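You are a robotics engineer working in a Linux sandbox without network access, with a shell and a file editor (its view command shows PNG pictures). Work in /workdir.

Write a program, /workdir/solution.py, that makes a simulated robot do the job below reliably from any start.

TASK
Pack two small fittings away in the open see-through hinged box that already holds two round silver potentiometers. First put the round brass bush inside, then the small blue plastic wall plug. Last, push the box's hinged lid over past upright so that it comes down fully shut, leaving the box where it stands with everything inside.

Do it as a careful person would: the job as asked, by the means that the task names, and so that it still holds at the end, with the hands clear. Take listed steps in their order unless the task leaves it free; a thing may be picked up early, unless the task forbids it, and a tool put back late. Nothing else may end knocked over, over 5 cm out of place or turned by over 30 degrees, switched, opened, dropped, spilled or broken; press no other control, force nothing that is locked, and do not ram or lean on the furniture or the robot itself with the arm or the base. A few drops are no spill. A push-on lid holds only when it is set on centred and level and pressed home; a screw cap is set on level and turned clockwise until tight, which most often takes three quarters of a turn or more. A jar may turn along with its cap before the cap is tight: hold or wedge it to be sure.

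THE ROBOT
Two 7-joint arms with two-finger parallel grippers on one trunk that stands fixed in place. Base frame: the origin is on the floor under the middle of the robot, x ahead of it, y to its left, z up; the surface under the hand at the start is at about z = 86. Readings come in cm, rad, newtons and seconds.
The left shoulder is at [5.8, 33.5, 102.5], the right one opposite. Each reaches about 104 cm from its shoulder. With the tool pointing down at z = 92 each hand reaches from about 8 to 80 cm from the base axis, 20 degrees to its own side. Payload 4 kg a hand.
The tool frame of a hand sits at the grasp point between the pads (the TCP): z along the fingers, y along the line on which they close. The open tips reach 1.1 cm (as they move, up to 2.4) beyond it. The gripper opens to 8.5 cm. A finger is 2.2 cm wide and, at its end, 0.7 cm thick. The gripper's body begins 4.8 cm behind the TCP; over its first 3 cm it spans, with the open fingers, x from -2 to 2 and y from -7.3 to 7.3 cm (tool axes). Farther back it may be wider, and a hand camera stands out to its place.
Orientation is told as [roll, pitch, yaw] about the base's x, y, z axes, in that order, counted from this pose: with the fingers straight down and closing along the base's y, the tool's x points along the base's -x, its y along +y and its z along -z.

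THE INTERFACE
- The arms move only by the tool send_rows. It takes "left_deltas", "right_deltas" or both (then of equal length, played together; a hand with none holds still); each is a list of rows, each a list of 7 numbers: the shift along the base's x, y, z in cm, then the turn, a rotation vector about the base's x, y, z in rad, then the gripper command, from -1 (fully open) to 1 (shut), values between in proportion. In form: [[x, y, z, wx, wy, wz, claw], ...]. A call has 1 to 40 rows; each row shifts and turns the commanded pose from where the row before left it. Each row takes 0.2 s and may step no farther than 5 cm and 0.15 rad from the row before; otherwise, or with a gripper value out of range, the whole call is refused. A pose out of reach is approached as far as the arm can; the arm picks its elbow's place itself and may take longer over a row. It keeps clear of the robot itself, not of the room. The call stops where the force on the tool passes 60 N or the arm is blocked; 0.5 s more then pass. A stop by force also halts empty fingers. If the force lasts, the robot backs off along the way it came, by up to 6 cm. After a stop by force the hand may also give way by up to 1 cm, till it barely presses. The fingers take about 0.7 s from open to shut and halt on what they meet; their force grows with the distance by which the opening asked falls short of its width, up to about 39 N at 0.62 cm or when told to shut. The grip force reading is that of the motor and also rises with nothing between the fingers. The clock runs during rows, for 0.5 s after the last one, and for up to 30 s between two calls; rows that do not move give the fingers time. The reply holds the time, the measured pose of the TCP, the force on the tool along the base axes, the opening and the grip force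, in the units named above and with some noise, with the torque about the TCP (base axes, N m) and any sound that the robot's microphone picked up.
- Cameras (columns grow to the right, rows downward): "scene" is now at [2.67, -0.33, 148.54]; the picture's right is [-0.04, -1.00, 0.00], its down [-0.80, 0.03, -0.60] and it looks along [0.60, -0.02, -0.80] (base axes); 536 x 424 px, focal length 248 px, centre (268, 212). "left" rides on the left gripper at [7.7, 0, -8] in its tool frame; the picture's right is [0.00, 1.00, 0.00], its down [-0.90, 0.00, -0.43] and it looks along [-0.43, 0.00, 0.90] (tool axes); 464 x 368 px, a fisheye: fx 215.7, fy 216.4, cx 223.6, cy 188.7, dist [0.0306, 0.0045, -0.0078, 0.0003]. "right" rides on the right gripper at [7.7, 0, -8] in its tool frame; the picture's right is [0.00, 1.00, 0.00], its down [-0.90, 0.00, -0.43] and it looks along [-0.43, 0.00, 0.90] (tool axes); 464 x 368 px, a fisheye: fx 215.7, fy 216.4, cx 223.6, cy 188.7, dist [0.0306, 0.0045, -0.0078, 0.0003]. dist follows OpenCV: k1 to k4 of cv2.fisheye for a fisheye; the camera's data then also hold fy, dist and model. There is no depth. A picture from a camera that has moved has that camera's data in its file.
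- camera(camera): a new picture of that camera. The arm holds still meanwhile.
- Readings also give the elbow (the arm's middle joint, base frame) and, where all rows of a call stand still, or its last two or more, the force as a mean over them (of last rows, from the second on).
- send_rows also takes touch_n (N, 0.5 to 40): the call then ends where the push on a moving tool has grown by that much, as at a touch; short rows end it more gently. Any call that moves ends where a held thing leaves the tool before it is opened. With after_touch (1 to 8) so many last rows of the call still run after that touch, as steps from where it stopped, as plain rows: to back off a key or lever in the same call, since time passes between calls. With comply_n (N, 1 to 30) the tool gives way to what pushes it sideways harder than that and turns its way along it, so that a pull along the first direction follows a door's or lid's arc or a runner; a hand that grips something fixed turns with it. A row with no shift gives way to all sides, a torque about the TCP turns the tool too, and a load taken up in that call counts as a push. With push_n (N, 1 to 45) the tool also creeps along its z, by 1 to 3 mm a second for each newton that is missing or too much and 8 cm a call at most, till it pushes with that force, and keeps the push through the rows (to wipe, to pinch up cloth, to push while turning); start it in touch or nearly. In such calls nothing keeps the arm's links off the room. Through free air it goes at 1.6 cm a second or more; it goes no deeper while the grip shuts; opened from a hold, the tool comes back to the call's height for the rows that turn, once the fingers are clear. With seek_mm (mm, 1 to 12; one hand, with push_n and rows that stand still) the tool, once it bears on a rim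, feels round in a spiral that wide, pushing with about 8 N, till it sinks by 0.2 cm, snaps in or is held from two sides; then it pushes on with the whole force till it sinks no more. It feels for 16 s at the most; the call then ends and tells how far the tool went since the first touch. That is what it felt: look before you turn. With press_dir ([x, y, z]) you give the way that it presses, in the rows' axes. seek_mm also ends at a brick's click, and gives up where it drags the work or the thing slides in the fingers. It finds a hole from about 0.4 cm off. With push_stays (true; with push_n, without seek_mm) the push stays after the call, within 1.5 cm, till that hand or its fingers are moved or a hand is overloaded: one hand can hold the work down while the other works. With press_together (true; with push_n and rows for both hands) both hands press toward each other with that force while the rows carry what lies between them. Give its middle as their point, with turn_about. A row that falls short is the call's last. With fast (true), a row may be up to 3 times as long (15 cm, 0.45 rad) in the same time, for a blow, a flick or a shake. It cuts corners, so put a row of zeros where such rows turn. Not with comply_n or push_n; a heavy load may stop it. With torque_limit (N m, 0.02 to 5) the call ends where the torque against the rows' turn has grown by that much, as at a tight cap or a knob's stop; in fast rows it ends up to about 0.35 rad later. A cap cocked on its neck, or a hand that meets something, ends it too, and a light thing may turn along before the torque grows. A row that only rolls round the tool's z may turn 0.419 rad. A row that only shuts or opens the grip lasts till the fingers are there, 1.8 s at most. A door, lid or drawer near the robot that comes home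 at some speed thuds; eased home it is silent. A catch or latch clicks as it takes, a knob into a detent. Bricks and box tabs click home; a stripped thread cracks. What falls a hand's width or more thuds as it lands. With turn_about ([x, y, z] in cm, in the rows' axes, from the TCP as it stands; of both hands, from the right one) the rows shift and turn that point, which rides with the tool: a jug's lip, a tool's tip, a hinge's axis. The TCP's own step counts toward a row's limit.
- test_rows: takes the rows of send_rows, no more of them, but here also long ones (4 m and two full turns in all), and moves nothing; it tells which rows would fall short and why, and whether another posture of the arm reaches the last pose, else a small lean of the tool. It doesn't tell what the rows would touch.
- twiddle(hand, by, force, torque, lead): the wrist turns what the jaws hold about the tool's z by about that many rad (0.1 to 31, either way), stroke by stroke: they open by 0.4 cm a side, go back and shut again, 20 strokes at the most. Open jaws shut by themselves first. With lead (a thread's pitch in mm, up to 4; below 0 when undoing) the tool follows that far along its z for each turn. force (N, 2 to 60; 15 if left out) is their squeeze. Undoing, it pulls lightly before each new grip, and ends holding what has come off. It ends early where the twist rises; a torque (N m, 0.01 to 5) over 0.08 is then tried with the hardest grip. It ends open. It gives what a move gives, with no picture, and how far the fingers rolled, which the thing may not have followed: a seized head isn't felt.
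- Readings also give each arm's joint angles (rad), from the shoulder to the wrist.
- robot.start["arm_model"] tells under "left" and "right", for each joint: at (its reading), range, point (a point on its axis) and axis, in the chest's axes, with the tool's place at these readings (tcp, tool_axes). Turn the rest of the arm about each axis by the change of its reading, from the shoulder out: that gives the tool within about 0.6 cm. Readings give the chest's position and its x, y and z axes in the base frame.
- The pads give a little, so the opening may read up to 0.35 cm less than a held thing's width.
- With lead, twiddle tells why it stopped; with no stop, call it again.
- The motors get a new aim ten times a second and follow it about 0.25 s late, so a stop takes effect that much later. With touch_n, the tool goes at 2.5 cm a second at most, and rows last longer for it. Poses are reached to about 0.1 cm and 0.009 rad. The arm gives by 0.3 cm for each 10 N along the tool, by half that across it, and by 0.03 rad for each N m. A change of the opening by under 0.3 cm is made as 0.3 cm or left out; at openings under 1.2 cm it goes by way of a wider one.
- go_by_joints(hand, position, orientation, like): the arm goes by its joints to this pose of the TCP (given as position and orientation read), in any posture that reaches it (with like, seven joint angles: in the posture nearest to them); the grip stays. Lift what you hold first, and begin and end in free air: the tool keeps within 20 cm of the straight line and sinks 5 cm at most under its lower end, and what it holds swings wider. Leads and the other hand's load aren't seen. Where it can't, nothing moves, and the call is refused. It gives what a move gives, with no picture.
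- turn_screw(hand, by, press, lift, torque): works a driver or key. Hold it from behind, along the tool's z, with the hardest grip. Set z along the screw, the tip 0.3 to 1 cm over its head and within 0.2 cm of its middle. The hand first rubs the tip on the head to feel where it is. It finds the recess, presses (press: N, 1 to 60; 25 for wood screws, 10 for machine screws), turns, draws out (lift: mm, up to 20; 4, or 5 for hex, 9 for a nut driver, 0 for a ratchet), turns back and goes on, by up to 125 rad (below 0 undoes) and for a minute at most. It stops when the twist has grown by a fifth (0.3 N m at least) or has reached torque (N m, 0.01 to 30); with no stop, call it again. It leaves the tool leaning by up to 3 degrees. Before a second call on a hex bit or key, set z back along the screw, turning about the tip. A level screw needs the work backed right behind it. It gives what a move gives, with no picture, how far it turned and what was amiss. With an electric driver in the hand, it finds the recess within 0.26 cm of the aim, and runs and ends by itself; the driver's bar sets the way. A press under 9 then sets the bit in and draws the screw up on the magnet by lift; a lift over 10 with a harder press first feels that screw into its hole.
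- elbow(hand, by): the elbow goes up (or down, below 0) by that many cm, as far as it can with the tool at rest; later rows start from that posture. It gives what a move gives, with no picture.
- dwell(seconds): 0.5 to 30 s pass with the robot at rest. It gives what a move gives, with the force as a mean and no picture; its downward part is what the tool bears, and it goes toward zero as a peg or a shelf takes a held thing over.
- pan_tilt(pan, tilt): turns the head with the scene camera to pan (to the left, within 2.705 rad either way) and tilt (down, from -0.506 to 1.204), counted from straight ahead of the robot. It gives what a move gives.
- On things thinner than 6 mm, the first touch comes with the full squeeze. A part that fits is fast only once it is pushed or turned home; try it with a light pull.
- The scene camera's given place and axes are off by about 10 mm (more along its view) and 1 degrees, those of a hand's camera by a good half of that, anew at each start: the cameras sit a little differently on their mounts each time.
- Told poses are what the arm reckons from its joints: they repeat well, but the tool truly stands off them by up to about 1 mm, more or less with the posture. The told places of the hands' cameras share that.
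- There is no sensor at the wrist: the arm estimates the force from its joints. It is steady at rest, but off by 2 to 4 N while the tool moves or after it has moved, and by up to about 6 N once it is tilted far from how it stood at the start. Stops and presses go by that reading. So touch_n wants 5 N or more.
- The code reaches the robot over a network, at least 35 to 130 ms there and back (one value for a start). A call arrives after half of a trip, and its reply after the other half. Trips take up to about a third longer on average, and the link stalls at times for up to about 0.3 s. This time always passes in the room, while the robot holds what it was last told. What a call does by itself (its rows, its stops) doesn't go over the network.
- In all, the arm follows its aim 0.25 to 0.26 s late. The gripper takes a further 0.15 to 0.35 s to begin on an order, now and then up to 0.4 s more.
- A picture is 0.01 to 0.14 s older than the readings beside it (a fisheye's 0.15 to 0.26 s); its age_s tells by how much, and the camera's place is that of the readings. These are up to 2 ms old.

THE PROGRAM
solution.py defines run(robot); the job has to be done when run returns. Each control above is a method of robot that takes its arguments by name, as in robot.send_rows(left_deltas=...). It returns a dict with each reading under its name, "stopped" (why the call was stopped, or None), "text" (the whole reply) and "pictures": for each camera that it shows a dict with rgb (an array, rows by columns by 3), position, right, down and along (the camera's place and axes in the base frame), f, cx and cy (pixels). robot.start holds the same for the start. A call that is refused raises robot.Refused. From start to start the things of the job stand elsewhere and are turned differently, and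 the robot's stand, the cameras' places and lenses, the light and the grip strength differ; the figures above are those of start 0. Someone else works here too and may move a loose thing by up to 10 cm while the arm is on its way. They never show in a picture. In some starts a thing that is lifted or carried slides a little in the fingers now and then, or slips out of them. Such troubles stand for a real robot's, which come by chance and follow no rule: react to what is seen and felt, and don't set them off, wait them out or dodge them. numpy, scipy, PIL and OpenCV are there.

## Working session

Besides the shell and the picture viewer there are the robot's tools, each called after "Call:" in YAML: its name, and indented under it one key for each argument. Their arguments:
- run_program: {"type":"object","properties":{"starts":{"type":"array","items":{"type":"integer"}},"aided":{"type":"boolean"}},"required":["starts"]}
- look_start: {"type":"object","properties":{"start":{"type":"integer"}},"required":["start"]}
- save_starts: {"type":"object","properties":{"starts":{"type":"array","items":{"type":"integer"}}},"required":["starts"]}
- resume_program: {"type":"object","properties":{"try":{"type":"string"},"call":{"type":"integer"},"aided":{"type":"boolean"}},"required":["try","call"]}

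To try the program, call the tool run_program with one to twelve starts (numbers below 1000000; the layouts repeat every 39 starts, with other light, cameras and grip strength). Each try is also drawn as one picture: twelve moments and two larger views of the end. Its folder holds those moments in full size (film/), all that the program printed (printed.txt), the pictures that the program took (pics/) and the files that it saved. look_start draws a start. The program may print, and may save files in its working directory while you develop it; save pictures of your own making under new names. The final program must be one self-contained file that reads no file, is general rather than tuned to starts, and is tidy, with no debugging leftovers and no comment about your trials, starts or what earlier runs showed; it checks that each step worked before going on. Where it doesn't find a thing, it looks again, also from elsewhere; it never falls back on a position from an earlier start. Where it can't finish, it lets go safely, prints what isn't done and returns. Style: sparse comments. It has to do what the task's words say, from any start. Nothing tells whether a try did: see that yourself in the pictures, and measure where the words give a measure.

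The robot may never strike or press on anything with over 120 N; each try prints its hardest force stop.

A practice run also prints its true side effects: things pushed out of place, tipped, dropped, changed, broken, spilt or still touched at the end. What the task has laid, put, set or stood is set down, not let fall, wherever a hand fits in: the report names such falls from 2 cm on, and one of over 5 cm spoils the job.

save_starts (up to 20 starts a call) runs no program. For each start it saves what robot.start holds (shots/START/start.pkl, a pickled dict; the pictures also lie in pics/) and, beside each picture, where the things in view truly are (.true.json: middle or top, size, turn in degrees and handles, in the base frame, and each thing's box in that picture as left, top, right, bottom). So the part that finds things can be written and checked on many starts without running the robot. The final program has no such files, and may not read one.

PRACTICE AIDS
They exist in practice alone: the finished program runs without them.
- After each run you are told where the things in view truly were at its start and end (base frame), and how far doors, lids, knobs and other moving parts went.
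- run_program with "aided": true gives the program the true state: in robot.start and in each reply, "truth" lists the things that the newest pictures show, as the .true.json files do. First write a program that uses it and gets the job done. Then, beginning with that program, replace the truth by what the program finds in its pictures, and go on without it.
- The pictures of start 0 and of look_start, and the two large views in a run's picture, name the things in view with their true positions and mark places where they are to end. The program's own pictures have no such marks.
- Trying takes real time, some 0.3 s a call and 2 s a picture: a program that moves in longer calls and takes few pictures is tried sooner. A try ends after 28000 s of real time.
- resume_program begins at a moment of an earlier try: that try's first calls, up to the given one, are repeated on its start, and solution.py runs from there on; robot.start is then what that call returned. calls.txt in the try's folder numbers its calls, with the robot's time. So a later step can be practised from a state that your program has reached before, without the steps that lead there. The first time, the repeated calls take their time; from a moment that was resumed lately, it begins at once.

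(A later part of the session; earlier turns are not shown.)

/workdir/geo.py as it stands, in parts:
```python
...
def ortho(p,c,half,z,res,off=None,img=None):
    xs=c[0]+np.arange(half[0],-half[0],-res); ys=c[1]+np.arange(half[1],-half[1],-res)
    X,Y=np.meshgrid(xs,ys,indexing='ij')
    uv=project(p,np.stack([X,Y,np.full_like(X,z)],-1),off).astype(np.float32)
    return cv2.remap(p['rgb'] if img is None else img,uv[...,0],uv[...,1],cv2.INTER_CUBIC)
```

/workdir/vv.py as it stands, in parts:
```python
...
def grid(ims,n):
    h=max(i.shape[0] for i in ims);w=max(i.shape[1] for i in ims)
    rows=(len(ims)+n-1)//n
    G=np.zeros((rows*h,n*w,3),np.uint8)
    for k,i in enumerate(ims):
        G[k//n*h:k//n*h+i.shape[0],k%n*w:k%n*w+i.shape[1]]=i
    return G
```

View /workdir/v/a.png

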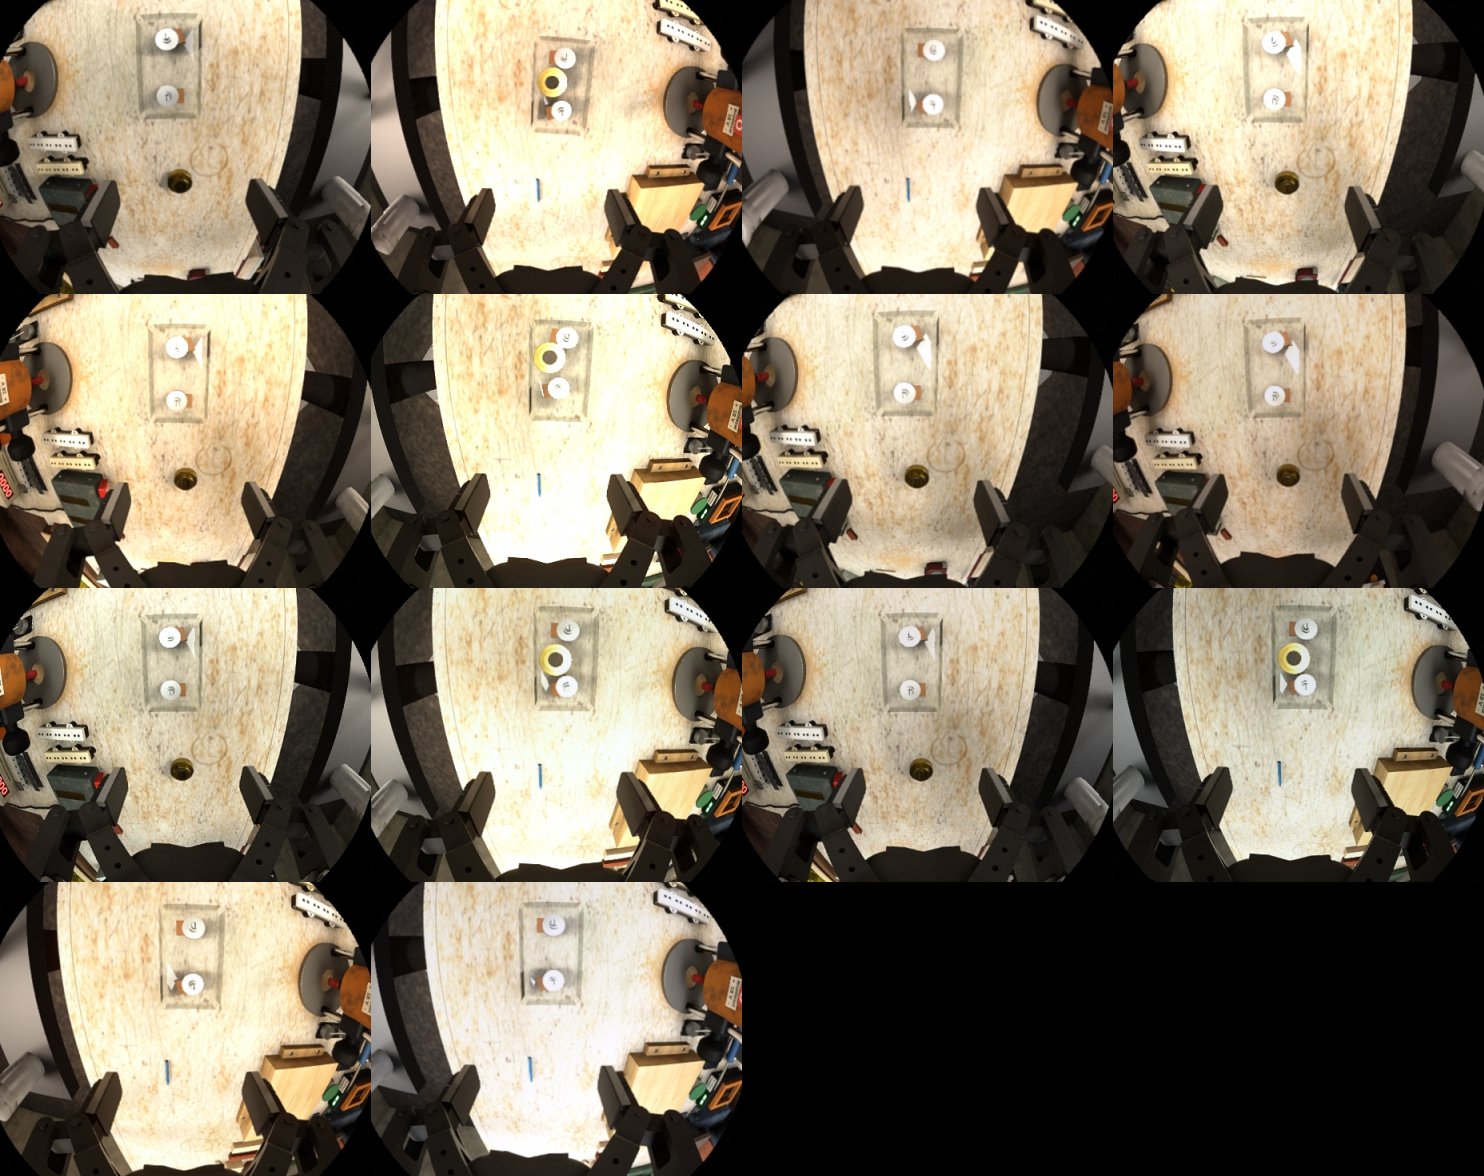

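```bash
cd /workdir && ls && cat aided3.py && cat geo.py vv.py
```

```text
aided1.py
aided2.py
aided3.py
expl_base.py
geo.py
pics
runs
shots
solution.py
start0
summ.py
tr.py
tr2.py
v
vv.py
import numpy as np, pickle
from scipy.spatial.transform import Rotation as Rot
UP=np.array([0,0,1.])
def tip_len(w): return np.sqrt(5.75**2-(w/2-0.57)**2)-3.31
def posture(yaw,lean=0.,toward=0.):
    return Rot.from_rotvec(lean*np.array([np.sin(toward),-np.cos(toward),0]))*Rot.from_rotvec([0,0,yaw])
class Arm:
    def __init__(s,robot,name,log):
        s.robot=robot; s.name=name; s.side=1 if name=='left' else -1; s.log=log
        s.width=8.5; s.read(robot.start); s.sync()
        s.shoulder=np.array([5.8,33.5*s.side,102.5])
    def read(s,r):
        s.reply=r; s.at=np.array(r[s.name+'_position']); s.turn=Rot.from_euler('xyz',r[s.name+'_orientation']); s.opening=r[s.name+'_opening']
    def sync(s): s.aim,s.aim_turn=s.at.copy(),s.turn
    def home(s,p):
        like=[-0.2,0.3,-0.6,1.35,0.15,1.55,2.6]
        if np.abs(np.array(s.reply[s.name+'_joint angles'])-like).max()>1.3:
            s.read(s.robot.go_by_joints(hand=s.name,position=list(map(float,p)),orientation=[0,0,0],like=like)); s.sync()
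        else: s.go(p,posture(0))
    def send(s,poses,**kw):
        rows=[];p0,r0=s.aim,s.aim_turn
        for p,r in poses:
            rows.append([*map(float,p-p0),*map(float,(r*r0.inv()).as_rotvec()),float(np.clip(1-s.width/4.25,-1,1))]); p0,r0=p,r
        s.read(s.robot.send_rows(**{s.name+'_deltas':rows},**kw))
        s.aim,s.aim_turn=p0,r0
        R=s.reply
        if R['stopped'] or np.linalg.norm(s.at-p0)>0.25 or [l for l in R['text'].split(chr(10)) if not l.startswith(('left_','right_','chest','head','clock')) and 'joints allow' not in l]: print(s.name,np.round(p0,2),'->',s.at,R[s.name+'_orientation'],s.opening,R[s.name+'_finger_force'],R[s.name+'_force'],R[s.name+'_joint angles'][3:],(R['stopped'] or '')[:60],R['clock'],[l for l in R['text'].split(chr(10)) if not l.startswith(('left_','right_','chest','head ','head,','clock','stopped')) and 'joints allow' not in l])
        if R['stopped'] or np.linalg.norm(s.at-p0)>0.3: s.sync()
        return R['stopped']
    def go(s,p,r=None,step=3.0,**kw):
        r=s.aim_turn if r is None else r
        d=np.array(p,float)-s.aim; w=(r*s.aim_turn.inv()).as_rotvec()
        n=int(max(1,np.ceil(1.57*np.linalg.norm(d)/step),np.ceil(1.57*np.linalg.norm(w)/0.145)))
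        n=min(n,39)
        f=(1-np.cos(np.pi*np.arange(1,n+1)/n))/2
        if 'touch_n' in kw: f=np.arange(1,n+1)/n
        return s.send([(s.aim+k*d,Rot.from_rotvec(k*w)*s.aim_turn) for k in [*f,1]],**kw)
    def tip_to(s,tip,r=None,**kw):
        r=s.aim_turn if r is None else r
        return s.go(np.array(tip)+tip_len(min(s.width,8.5) if s.width>0 else s.opening)*r.apply(UP),r,**kw)
    def tip(s): return s.at-tip_len(s.opening)*s.turn.apply(UP)
    def grip(s,w):
        s.width=w; s.send([(s.aim,s.aim_turn)])
    def span(s,tip,r): return np.linalg.norm(np.array(tip)+33.35*r.apply(UP)-s.shoulder)
    def lean(s,tips,yaw,toward,least=0.):
        for a in np.arange(least,0.8,0.02):
            if all(s.span(t,posture(yaw,a,toward))<71.7 for t in tips): break
        return a
    def look(s,tag):
        r=s.robot.camera(camera=s.name); p=r['pictures'][s.name]
        s.log.append(dict(tag=tag,hand=s.name,pic=p,truth=r.get('truth'),at=s.at,turn=s.turn.as_rotvec(),opening=s.opening)); s.truth=r.get('truth')
        for t in s.truth:
            KNOWN[t['name']]=t
        return p
KNOWN={}
def T(n): return np.array(KNOWN[n]['centre'])
def run(robot):
    log=[]
    try: job(robot,log)
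    finally: pickle.dump(log,open('shots.pkl','wb'))

def job(robot,log):
    for t in robot.start['truth']: KNOWN[t['name']]=t
    arms=[Arm(robot,n,log) for n in('left','right')]
    for a in arms:
        a.home([46,22*a.side,112]); a.look('survey')
    Z=86.
    def F(n): return T(n)*[1,1,0]+[0,0,Z]
    box=F('clear parts box')
    def inside(): return (np.abs(F(cur[0])-F('clear parts box'))[:2]<[3.1,5.2]).all()
    cur=['brass guide bush']
    def calib(a):
        a.tip_to(box+[-9,6*a.side,19],posture(0.15*a.side)); a.look('cal0')
        t=box+[-3,0,12]
        a.tip_to(t,posture(0,a.lean([t],0,0,0.25),0)); a.look('cal1')
        y=np.pi/2*a.side; t=box+[-1,7.7*a.side,12]
        a.tip_to(t,posture(y,a.lean([t],y,0),0)); a.look('cal2')
    def best(pts): return min(arms,key=lambda a:max(a.span(p,posture(0)) for p in pts))
    a=best([F('brass guide bush'),box]); calib(a)
    for attempt in range(3):
        a.width=8.5
        bush=F('brass guide bush'); yaw=0.3*a.side
        a.tip_to(bush+[0,0,11],posture(yaw,a.lean([bush+11*UP],yaw,yaw),yaw)); a.look('bush0')
        for i in range(3):
            bush=F('brass guide bush'); box=F('clear parts box'); drop=box+[-1.0,0,0]
            lean=a.lean([drop+6*UP],0,0); lean=max(lean,a.lean([bush+5*UP],yaw,yaw)); print('lean',lean)
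            r=posture(0,lean,0); rp=posture(yaw,lean,yaw)
            a.width=5
            a.tip_to(bush+[0,0,4],rp); a.look('bush1')
            if np.linalg.norm((T('brass guide bush')-bush)[:2])<0.2: break
        h=1.25+1.1*np.sin(lean)
        a.tip_to(bush+[0,0,h+0.29],rp,step=1.5); a.look('bush2')
        a.grip(0); print('grip',a.opening); a.look('bush_held0')
        h=a.tip()[2]-Z
        st=a.tip_to(bush+[0,0,h+4.3],step=1.5); a.look('bush_held1')
        if not st: st=a.tip_to(box+[-6,8,h+4.3],r,step=2)
        if not st: st=a.tip_to(box+[-6,0,h+4.3],r,step=2); a.look('bush_held2')
        if not st: st=a.tip_to(box+[-0.6,0,h+4.3],r,step=2); a.look('bush_held3')
        if st or a.opening<1:
            print('LOST bush'); robot.dwell(seconds=2); a.look('bush_lost'); print(KNOWN['brass guide bush']); a.go(a.at+[0,0,6])
            if inside(): break
            continue
        st=a.tip_to(box+[-0.6,0,h+2.9],r,step=0.3,touch_n=5)
        st=a.tip_to(drop+[0,0,h+1.8],r,step=0.3,touch_n=5)
        a.tip_to(drop+[0,0,h],r,step=0.3,touch_n=5); print('tip',a.tip()[2]-Z-h); a.look('bush_down')
        a.grip(a.opening+0.5)
        a.tip_to(a.tip()+[0,0,5],step=1.5); a.look('bush_left')
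        break
    a.width=8.5
    t=box+[-3,0,12]
    a.tip_to(t,posture(0,a.lean([t],0,0,0.25),0)); a.look('bush_in')
    b=best([F('blue wall plug'),box+[-5,0,0]])
    if b is not a:
        a.go([46,26*a.side,112],posture(0.2*a.side)); a=b; calib(a)
    yaw=np.pi/2*a.side; cur[0]='blue wall plug'
    for attempt in range(3):
        plug=F('blue wall plug'); a.width=8.5
        a.tip_to(plug+[0,0,11],posture(yaw,a.lean([plug+11*UP],yaw,0),0)); a.look('plug0')
        for i in range(3):
            plug=F('blue wall plug'); py=yaw+np.radians((KNOWN['blue wall plug']['yaw']+180)%180-90)
            a.width=2
            rp=posture(py,a.lean([plug+3*UP],py,0),0)
            a.tip_to(plug+[0,0,3],rp); a.look('plug1')
            if np.linalg.norm((T('blue wall plug')-plug)[:2])<0.2: break
        a.tip_to(plug+[0,0,0.8]); a.tip_to(plug+[0,0,-0.5],step=0.15,touch_n=5); print('tip',a.tip())
        a.go(a.aim+[0,0,0.1]); a.look('plug2')
        a.grip(0); a.look('plug_held0'); print('grip',a.opening)
        box=F('clear parts box')
        drop=box+[1.65,0,1.95]
        lean=a.lean([drop+3*UP],yaw,0,0.26); r=posture(yaw,lean,0); ax=r.apply(UP)
        st=a.tip_to(plug+[0,0,4.6],step=1.5); a.look('plug_held1')
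        if not st: st=a.tip_to(box+[-5,-9,4.6],r,step=2)
        if not st: st=a.tip_to(box+[-5,0,4.6],r,step=2); a.look('plug_held2')
        if not st: st=a.tip_to(box+[-0.5,0,4.6],r,step=2)
        if not st: st=a.tip_to(drop+ax*2.8,r); a.look('plug_held3')
        if st or a.opening<0.2:
            print('LOST plug'); robot.dwell(seconds=2); a.look('plug_lost'); print(KNOWN['blue wall plug']); a.go(a.at+[0,0,6])
            if inside(): break
            continue
        a.tip_to(drop,r,step=0.3,touch_n=5); a.look('plug_down')
        a.grip(0.8); a.look('plug_rel')
        a.tip_to(drop+ax*10,r,step=1.5); break
    a.width=8.5
    t=box+[-1,7.7*a.side,12]
    a.tip_to(t,posture(yaw,a.lean([t],yaw,0),0)); a.look('plug_in')
    b=best([box+[8,0,9]])
    if b is not a:
        a.go([46,26*a.side,112],posture(0.2*a.side)); a=b
    box=F('clear parts box')
    piv=box+[3.1,0,3.7]
    def ray(th): return np.array([-np.cos(th),0,np.sin(th)])
    th=np.radians(120)
    lean=a.lean([piv+6.7*ray(th)+[2.5,0,2.5]],0,0,0.1); r=posture(0,lean,0); ax=r.apply(UP); ex=r.apply([1,0,0]); print('lean',lean)
    def tcp(th):
        c=piv+6.6*ray(th)-1.7*ax if th>np.pi/2-lean else piv+4.9*ray(th)
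        return c+0.15*ray(th+np.pi/2)+1.1*ex+tip_len(0)*ax
    a.width=0
    a.tip_to(box+[-2,0,13],r)
    a.go(tcp(th)+1.1*ex+4*ax,r); a.look('lid0')
    a.go(tcp(th)+1.1*ex,r,step=1)
    a.send([(tcp(np.radians(t)),r) for t in np.arange(126,9,-4)]); a.look('lid1')
    a.go(a.aim-[0,0,1.8],step=0.15,touch_n=5); print('lid tip',a.tip()[2]-Z-1.1*np.sin(lean)); a.look('lid2')
    t=box+[-3,0,12]; a.go(a.aim+3*UP); a.width=8.5
    a.tip_to(t,posture(0,a.lean([t],0,0,0.25),0)); a.look('lid3')
    a.go([46,26*a.side,112],posture(0.2*a.side))
    for n in ('clear parts box','brass guide bush','blue wall plug'): print(n,KNOWN[n]['centre'],KNOWN[n]['yaw'],KNOWN[n]['tilt'])
    print(KNOWN['clear box lid']['now'])
    print('.'*1500)
import numpy as np, cv2, pickle
from scipy.spatial.transform import Rotation as Rot
def project(p,P,off=None):
    A=np.array([p['right'],p['down'],p['along']]); c=np.array(p['position'])
    q=(P-c)@A.T
    if off is not None: q=(q-off[:3])@Rot.from_rotvec(off[3:6]).as_matrix()
    if 'dist' in p:
        r=np.hypot(q[...,0],q[...,1])+1e-9; th=np.arctan2(r,q[...,2]); k=p['dist']; t2=th*th
        d=th*(1+t2*(k[0]+t2*(k[1]+t2*(k[2]+t2*k[3]))))/r
        return np.stack([p['cx']+p['f']*d*q[...,0],p['cy']+p['fy']*d*q[...,1]],-1)
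    return np.stack([p['cx']+p['f']*q[...,0]/q[...,2],p['cy']+p['f']*q[...,1]/q[...,2]],-1)
def ortho(p,c,half,z,res,off=None,img=None):
    xs=c[0]+np.arange(half[0],-half[0],-res); ys=c[1]+np.arange(half[1],-half[1],-res)
    X,Y=np.meshgrid(xs,ys,indexing='ij')
    uv=project(p,np.stack([X,Y,np.full_like(X,z)],-1),off).astype(np.float32)
    return cv2.remap(p['rgb'] if img is None else img,uv[...,0],uv[...,1],cv2.INTER_CUBIC)
import cv2,numpy as np,sys
def up(p,s=2,crop=None):
    im=cv2.imread(p)
    if crop: im=im[crop[1]:crop[3],crop[0]:crop[2]]
    return cv2.resize(im,None,fx=s,fy=s,interpolation=cv2.INTER_CUBIC)
def grid(ims,n):
    h=max(i.shape[0] for i in ims);w=max(i.shape[1] for i in ims)
    rows=(len(ims)+n-1)//n
    G=np.zeros((rows*h,n*w,3),np.uint8)
    for k,i in enumerate(ims):
        G[k//n*h:k//n*h+i.shape[0],k%n*w:k%n*w+i.shape[1]]=i
    return G
```

```bash
cd /workdir && cat > d1.py <<'E'
import pickle,cv2,numpy as np
from vv import *
L=pickle.load(open('runs/009_start4/shots.pkl','rb'))
print([ (s['tag'],s['hand']) for s in L])
ims=[]
for s in L[:12]:
    im=cv2.cvtColor(s['pic']['rgb'],cv2.COLOR_RGB2BGR).copy(); cv2.putText(im,s['tag'],(5,15),0,0.5,(0,0,255),1); ims.append(im)
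cv2.imwrite('v/a.png',grid(ims,4))
print(L[2]['truth'][0]); print({k:v for k,v in L[2]['pic'].items() if k!='rgb'})
for t in L[2]['truth']: print(t['name'],t['centre'],t.get('size'),t.get('yaw'))
E
python3 d1.py; nproc
```

```text
[('survey', 'left'), ('survey', 'right'), ('cal0', 'left'), ('cal1', 'left'), ('cal2', 'left'), ('bush0', 'left'), ('bush1', 'left'), ('bush2', 'left'), ('bush_held0', 'left'), ('bush_held1', 'left'), ('bush_held2', 'left'), ('bush_held3', 'left'), ('bush_down', 'left'), ('bush_left', 'left'), ('bush_in', 'left'), ('cal0', 'right'), ('cal1', 'right'), ('cal2', 'right'), ('plug0', 'right'), ('plug1', 'right'), ('plug2', 'right'), ('plug_held0', 'right'), ('plug_held1', 'right'), ('plug_held2', 'right'), ('plug_held3', 'right'), ('plug_down', 'right'), ('plug_rel', 'right'), ('plug_in', 'right'), ('lid0', 'right'), ('lid1', 'right'), ('lid2', 'right'), ('lid3', 'right')]
{'name': 'brass guide bush', 'centre': [61.0, 13.0, 86.9], 'size': [3.5, 3.3, 1.8], 'yaw': -90.0, 'tilt': 0, 'foot_top_z': [86.0, 87.8]}
{'position': array([ 45.4 ,   2.87, 114.15]), 'right': array([-0.1505,  0.9886,  0.0014]), 'down': array([0.8937, 0.1354, 0.4277]), 'along': array([ 0.4226,  0.0658, -0.9039]), 'f': 215.7, 'cx': 223.6, 'cy': 188.7, 'fy': 216.4, 'dist': array([ 0.0306,  0.0045, -0.0078,  0.0003]), 'model': 'fisheye', 'age_s': 0.208}
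brass guide bush [61.0, 13.0, 86.9] [3.5, 3.3, 1.8] -90.0
clear parts box [62.0, -2.0, 87.8] [10.5, 6.2, 3.6] -90.0
blue wall plug [59.0, -18.3, 86.2] [4.6, 0.4, 0.5] -90.0
clear box lid [66.8, -2.0, 92.5] None None
volume potentiometer [62.0, 1.2, 87.3] [2.4, 3.0, 1.9] -90.0
volume potentiometer [62.0, -5.1, 87.3] [2.4, 3.0, 1.9] -74.0
router switch [78.6, -3.0, 98.9] None None
tester switch [73.9, 14.6, 88.0] None None
router battery [82.5, -3.0, 105.0] [5.0, 7.0, 4.0] -90.0
router motor [82.5, -3.0, 96.1] None None
white spare pickup [79.5, 6.5, 87.0] [9.2, 3.0, 2.0] -3.0
cream spare pickup [79.5, 10.5, 87.0] [9.2, 3.0, 2.0] 2.0
router bit [82.5, -3.0, 90.2] None None
coil tester [79.0, 19.0, 88.1] [12.4, 9.0, 4.2] -90.0
cordless plunge router [82.5, -3.0, 92.0] [11.2, 11.2, 12.0] -90.0
mahogany chip [75.0, 29.0, 86.5] [3.4, 1.5, 0.9] -75.0
2
```

View /workdir/v/a.png

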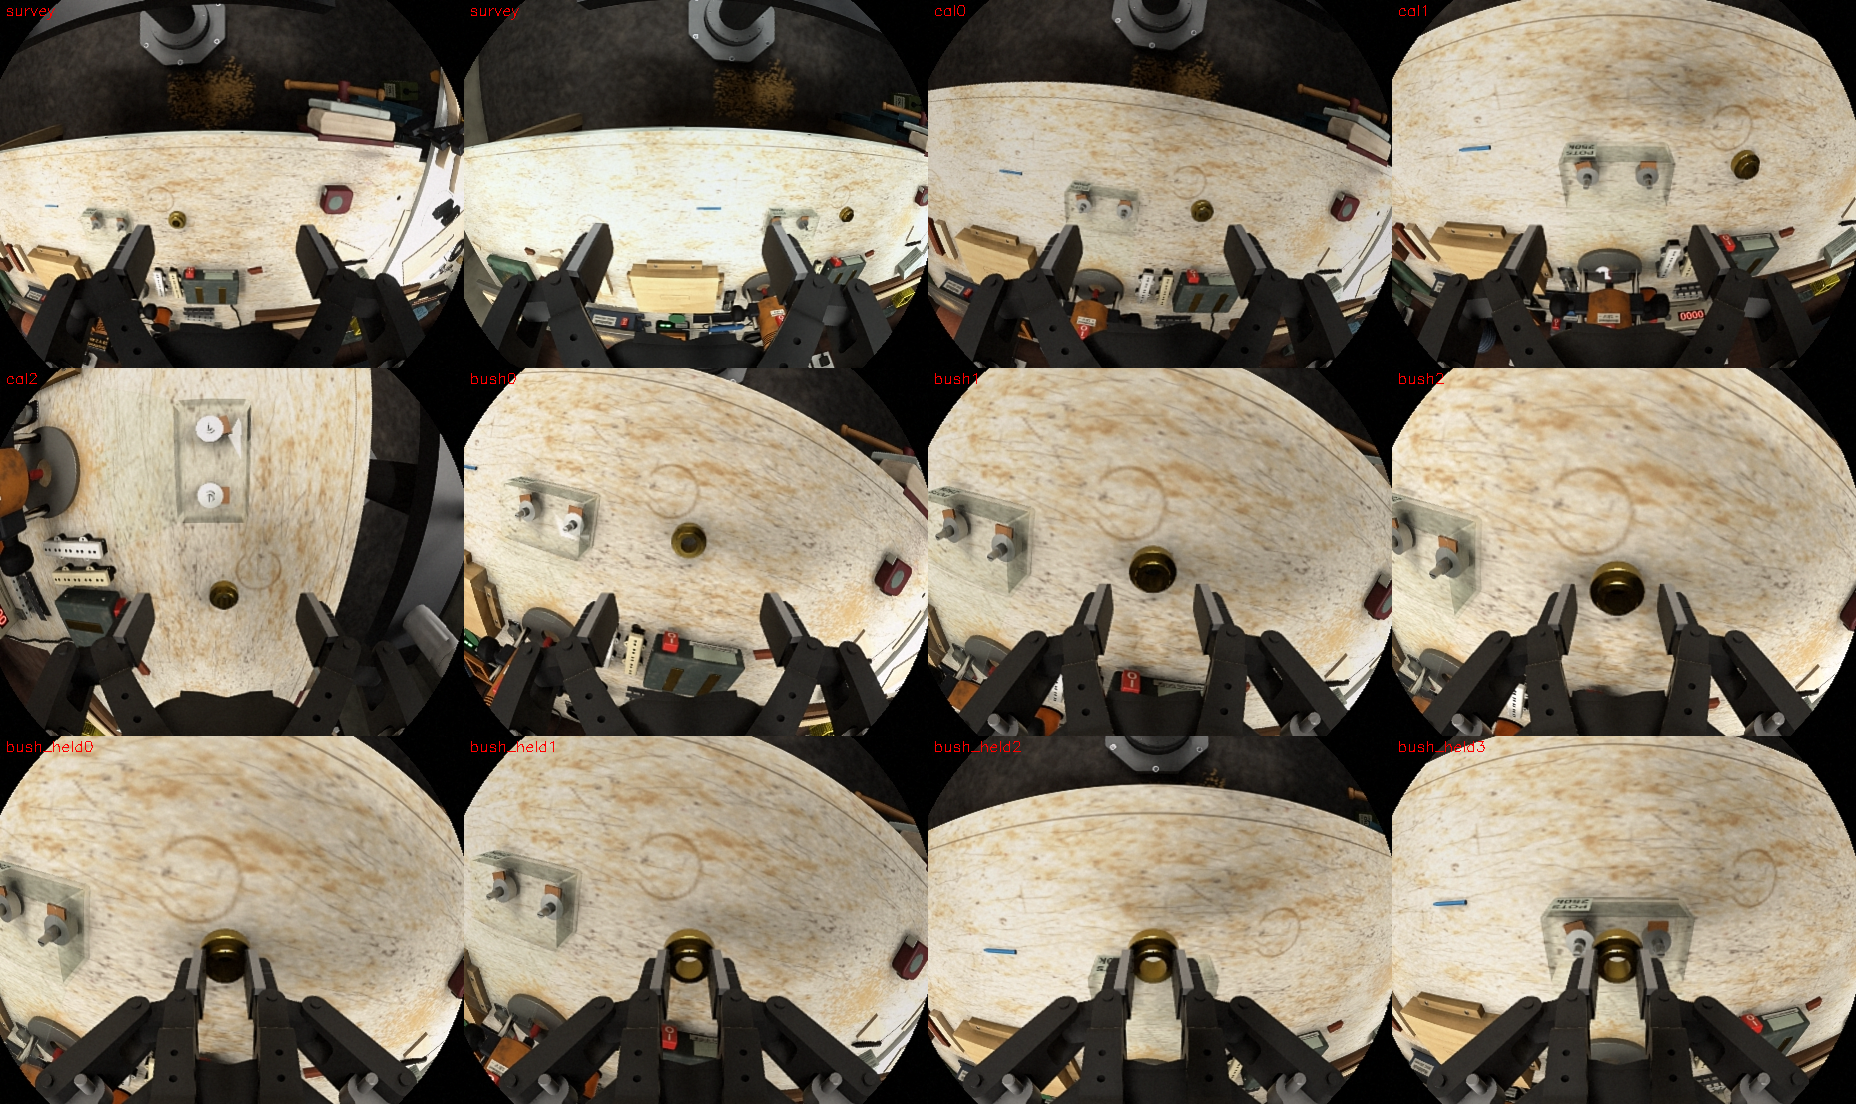

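```bash
cd /workdir && cat > d2.py <<'E'
import pickle,cv2,numpy as np,json
from vv import *
from geo import *
ims=[]
for k in range(0,39,5):
    s=pickle.load(open(f'shots/{k}/start.pkl','rb'))
    p=s['pictures']['scene']
    im=ortho(p,(60,0),(30,45),86,0.15)
    im=cv2.cvtColor(im,cv2.COLOR_RGB2BGR).copy(); cv2.putText(im,str(k),(5,15),0,0.5,(0,0,255),1); ims.append(im)
cv2.imwrite('v/a.png',grid(ims,3))
print(s.keys())
import glob
print(glob.glob('shots/0/pics/*'))
E
python3 d2.py
```

```text
dict_keys(['stopped', 'text', 'clock', 'left_position', 'left_orientation', 'left_force', 'left_wrist_torque', 'left_opening', 'left_finger_force', 'left_joint angles', 'left_elbow', 'right_position', 'right_orientation', 'right_force', 'right_wrist_torque', 'right_opening', 'right_finger_force', 'right_joint angles', 'right_elbow', 'chest position', 'chest axes', 'head pan, tilt', 'pictures', 'arm_model'])
['shots/0/pics/000_scene.png', 'shots/0/pics/000_left.json', 'shots/0/pics/000_left.png', 'shots/0/pics/000_scene.json', 'shots/0/pics/000_scene.true.json', 'shots/0/pics/000_right.true.json', 'shots/0/pics/000_right.png', 'shots/0/pics/000_left.true.json', 'shots/0/pics/000_right.json']
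```

View /workdir/v/a.png

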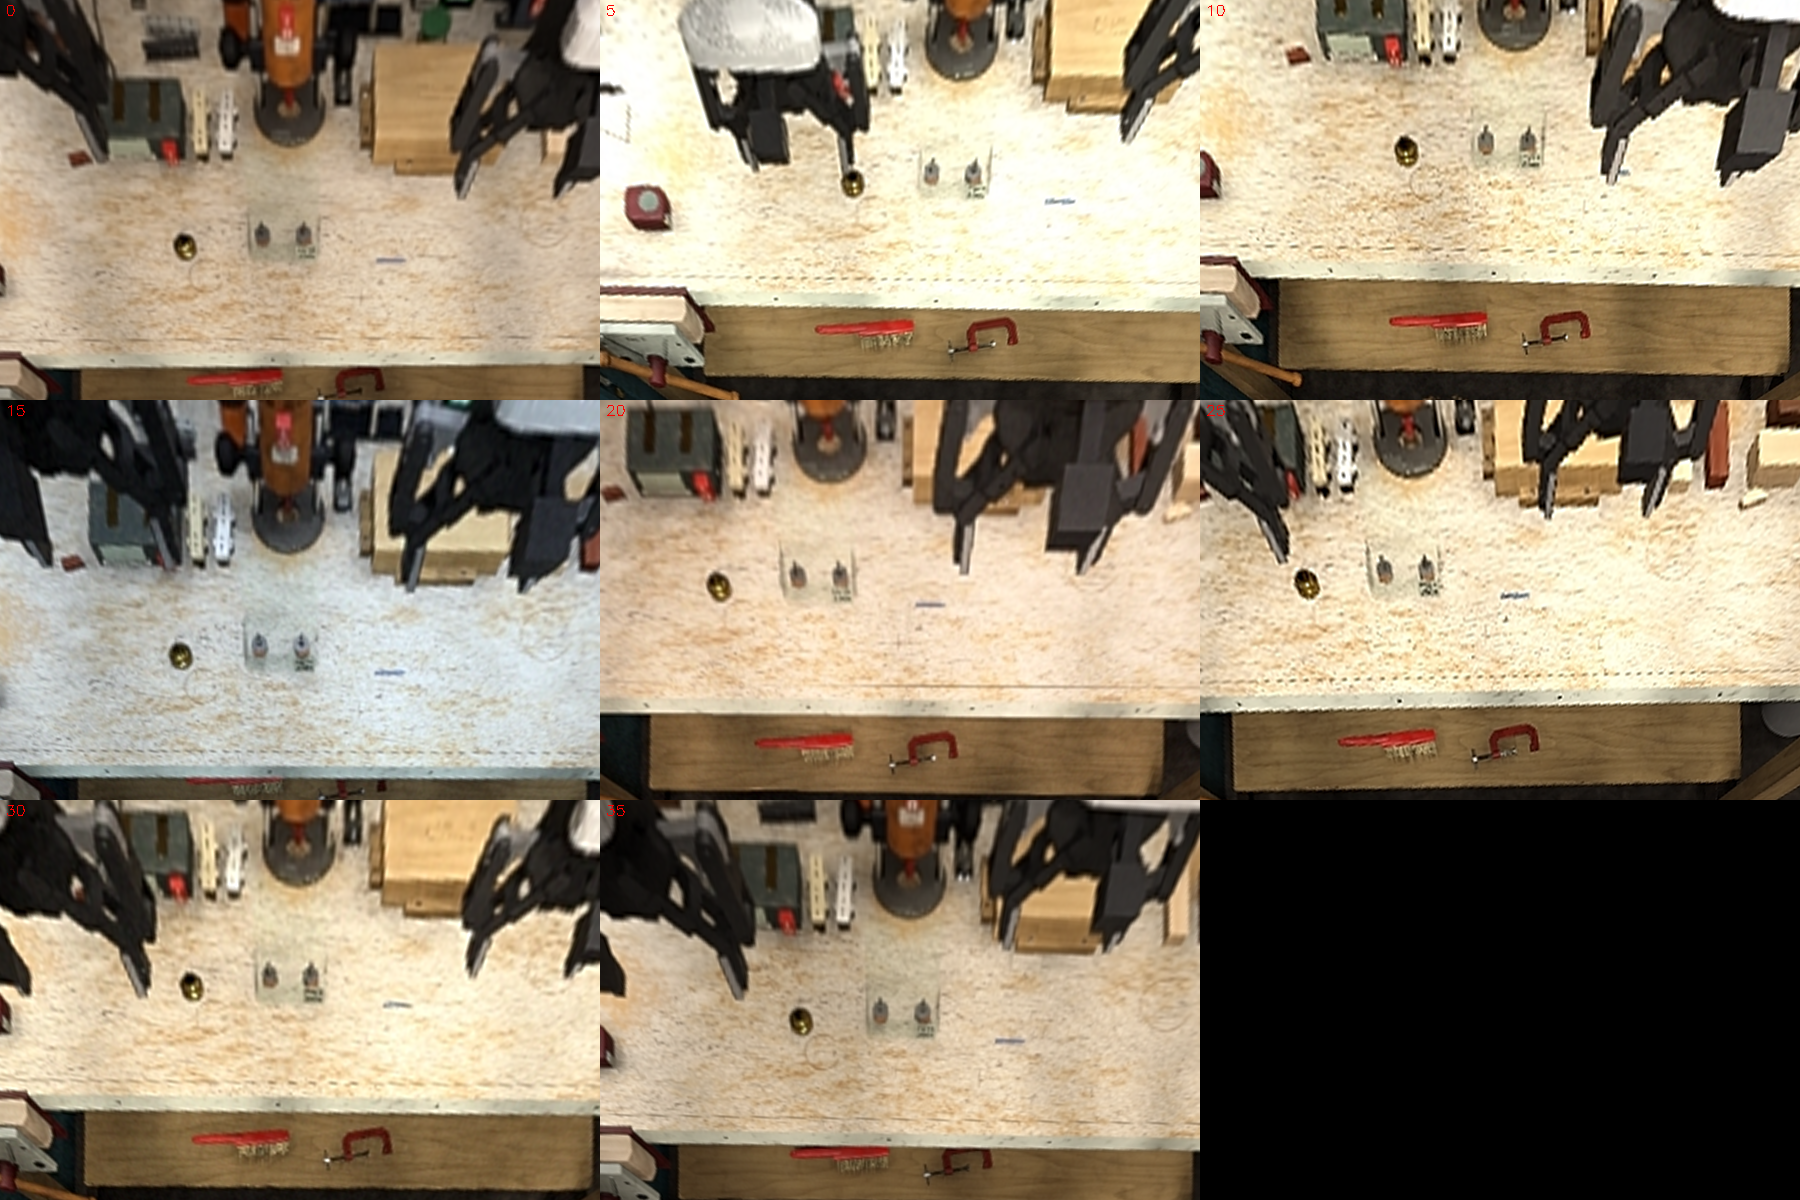

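```bash
cd /workdir && cat > data.py <<'E'
import pickle,glob
RUNS=['006_start0','008_start1','008_start6','008_start11','009_start40','009_start11','009_start4','009_start5','009_start19','009_start37']
def load(r): return pickle.load(open(f'runs/{r}/shots.pkl','rb'))
def tr(s,n):
    for t in s['truth']:
        if t['name']==n: return t
E
cat > d3.py <<'E'
from data import *
import json,glob,numpy as np
zs=set()
for k in range(39):
    for f in glob.glob(f'shots/{k}/pics/*.true.json'):
        j=json.load(open(f))
        j=j if isinstance(j,list) else j.get('things',j)
        for t in j:
            if t['name']=='clear parts box': zs.add((tuple(t['foot_top_z']),t['yaw']))
print(zs)
for r in RUNS:
    L=load(r); print(r,[(s['tag'],s['hand'][0]) for s in L if s['tag'].startswith('cal')])
E
python3 d3.py; head -c 900 shots/0/pics/000_scene.true.json
```

```text
{((86.0, 89.6), -90.0)}
006_start0 [('cal0', 'l'), ('cal1', 'l'), ('cal2', 'l'), ('cal0', 'r'), ('cal1', 'r'), ('cal2', 'r')]
008_start1 [('cal0', 'r'), ('cal1', 'r'), ('cal2', 'r')]
008_start6 [('cal0', 'l'), ('cal1', 'l'), ('cal2', 'l'), ('cal0', 'r'), ('cal1', 'r'), ('cal2', 'r')]
008_start11 [('cal0', 'l'), ('cal1', 'l'), ('cal2', 'l')]
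009_start40 [('cal0', 'r'), ('cal1', 'r'), ('cal2', 'r')]
009_start11 [('cal0', 'l'), ('cal1', 'l'), ('cal2', 'l')]
009_start4 [('cal0', 'l'), ('cal1', 'l'), ('cal2', 'l'), ('cal0', 'r'), ('cal1', 'r'), ('cal2', 'r')]
009_start5 [('cal0', 'r'), ('cal1', 'r'), ('cal2', 'r')]
009_start19 [('cal0', 'l'), ('cal1', 'l'), ('cal2', 'l')]
009_start37 [('cal0', 'l'), ('cal1', 'l'), ('cal2', 'l'), ('cal0', 'r'), ('cal1', 'r'), ('cal2', 'r')]
{"time_s": 0.0, "things": [{"name": "brass guide bush", "centre": [56.0, 18.0, 86.9], "size": [3.5, 3.3, 1.8], "yaw": -90.0, "tilt": 0, "foot_top_z": [86.0, 87.8], "box": [202, 200, 213, 210]}, {"name": "clear parts box", "centre": [57.0, 3.0, 87.8], "size": [10.5, 6.2, 3.6], "yaw": -90.0, "tilt": 0, "foot_top_z": [86.0, 89.6], "box": [237, 187, 270, 210]}, {"name": "blue wall plug", "centre": [54.0, -13.3, 86.2], "size": [4.6, 0.4, 0.5], "yaw": -90.0, "tilt": 0, "foot_top_z": [86.0, 86.5]}, {"name": "clear box lid", "centre": [61.8, 3.0, 92.5], "handles": [[63.5, 3.0, 95.5]], "moves": "turns", "axis": [0.0, 1.0, 0.0], "pivot": [60.1, 3.0, 89.7], "now": 120.0, "shut_open": [0.0, 120.0], "box": [237, 166, 269, 188]}, {"name": "volume potentiometer", "centre": [57.0, -0.1, 87.3], "size": [2.4, 3.0, 1.9], "yaw": -74.0, "tilt": 0, "foot_top_z": [86.4, 88.3], "box": [259, 195, 266, 203]}, {"n
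```

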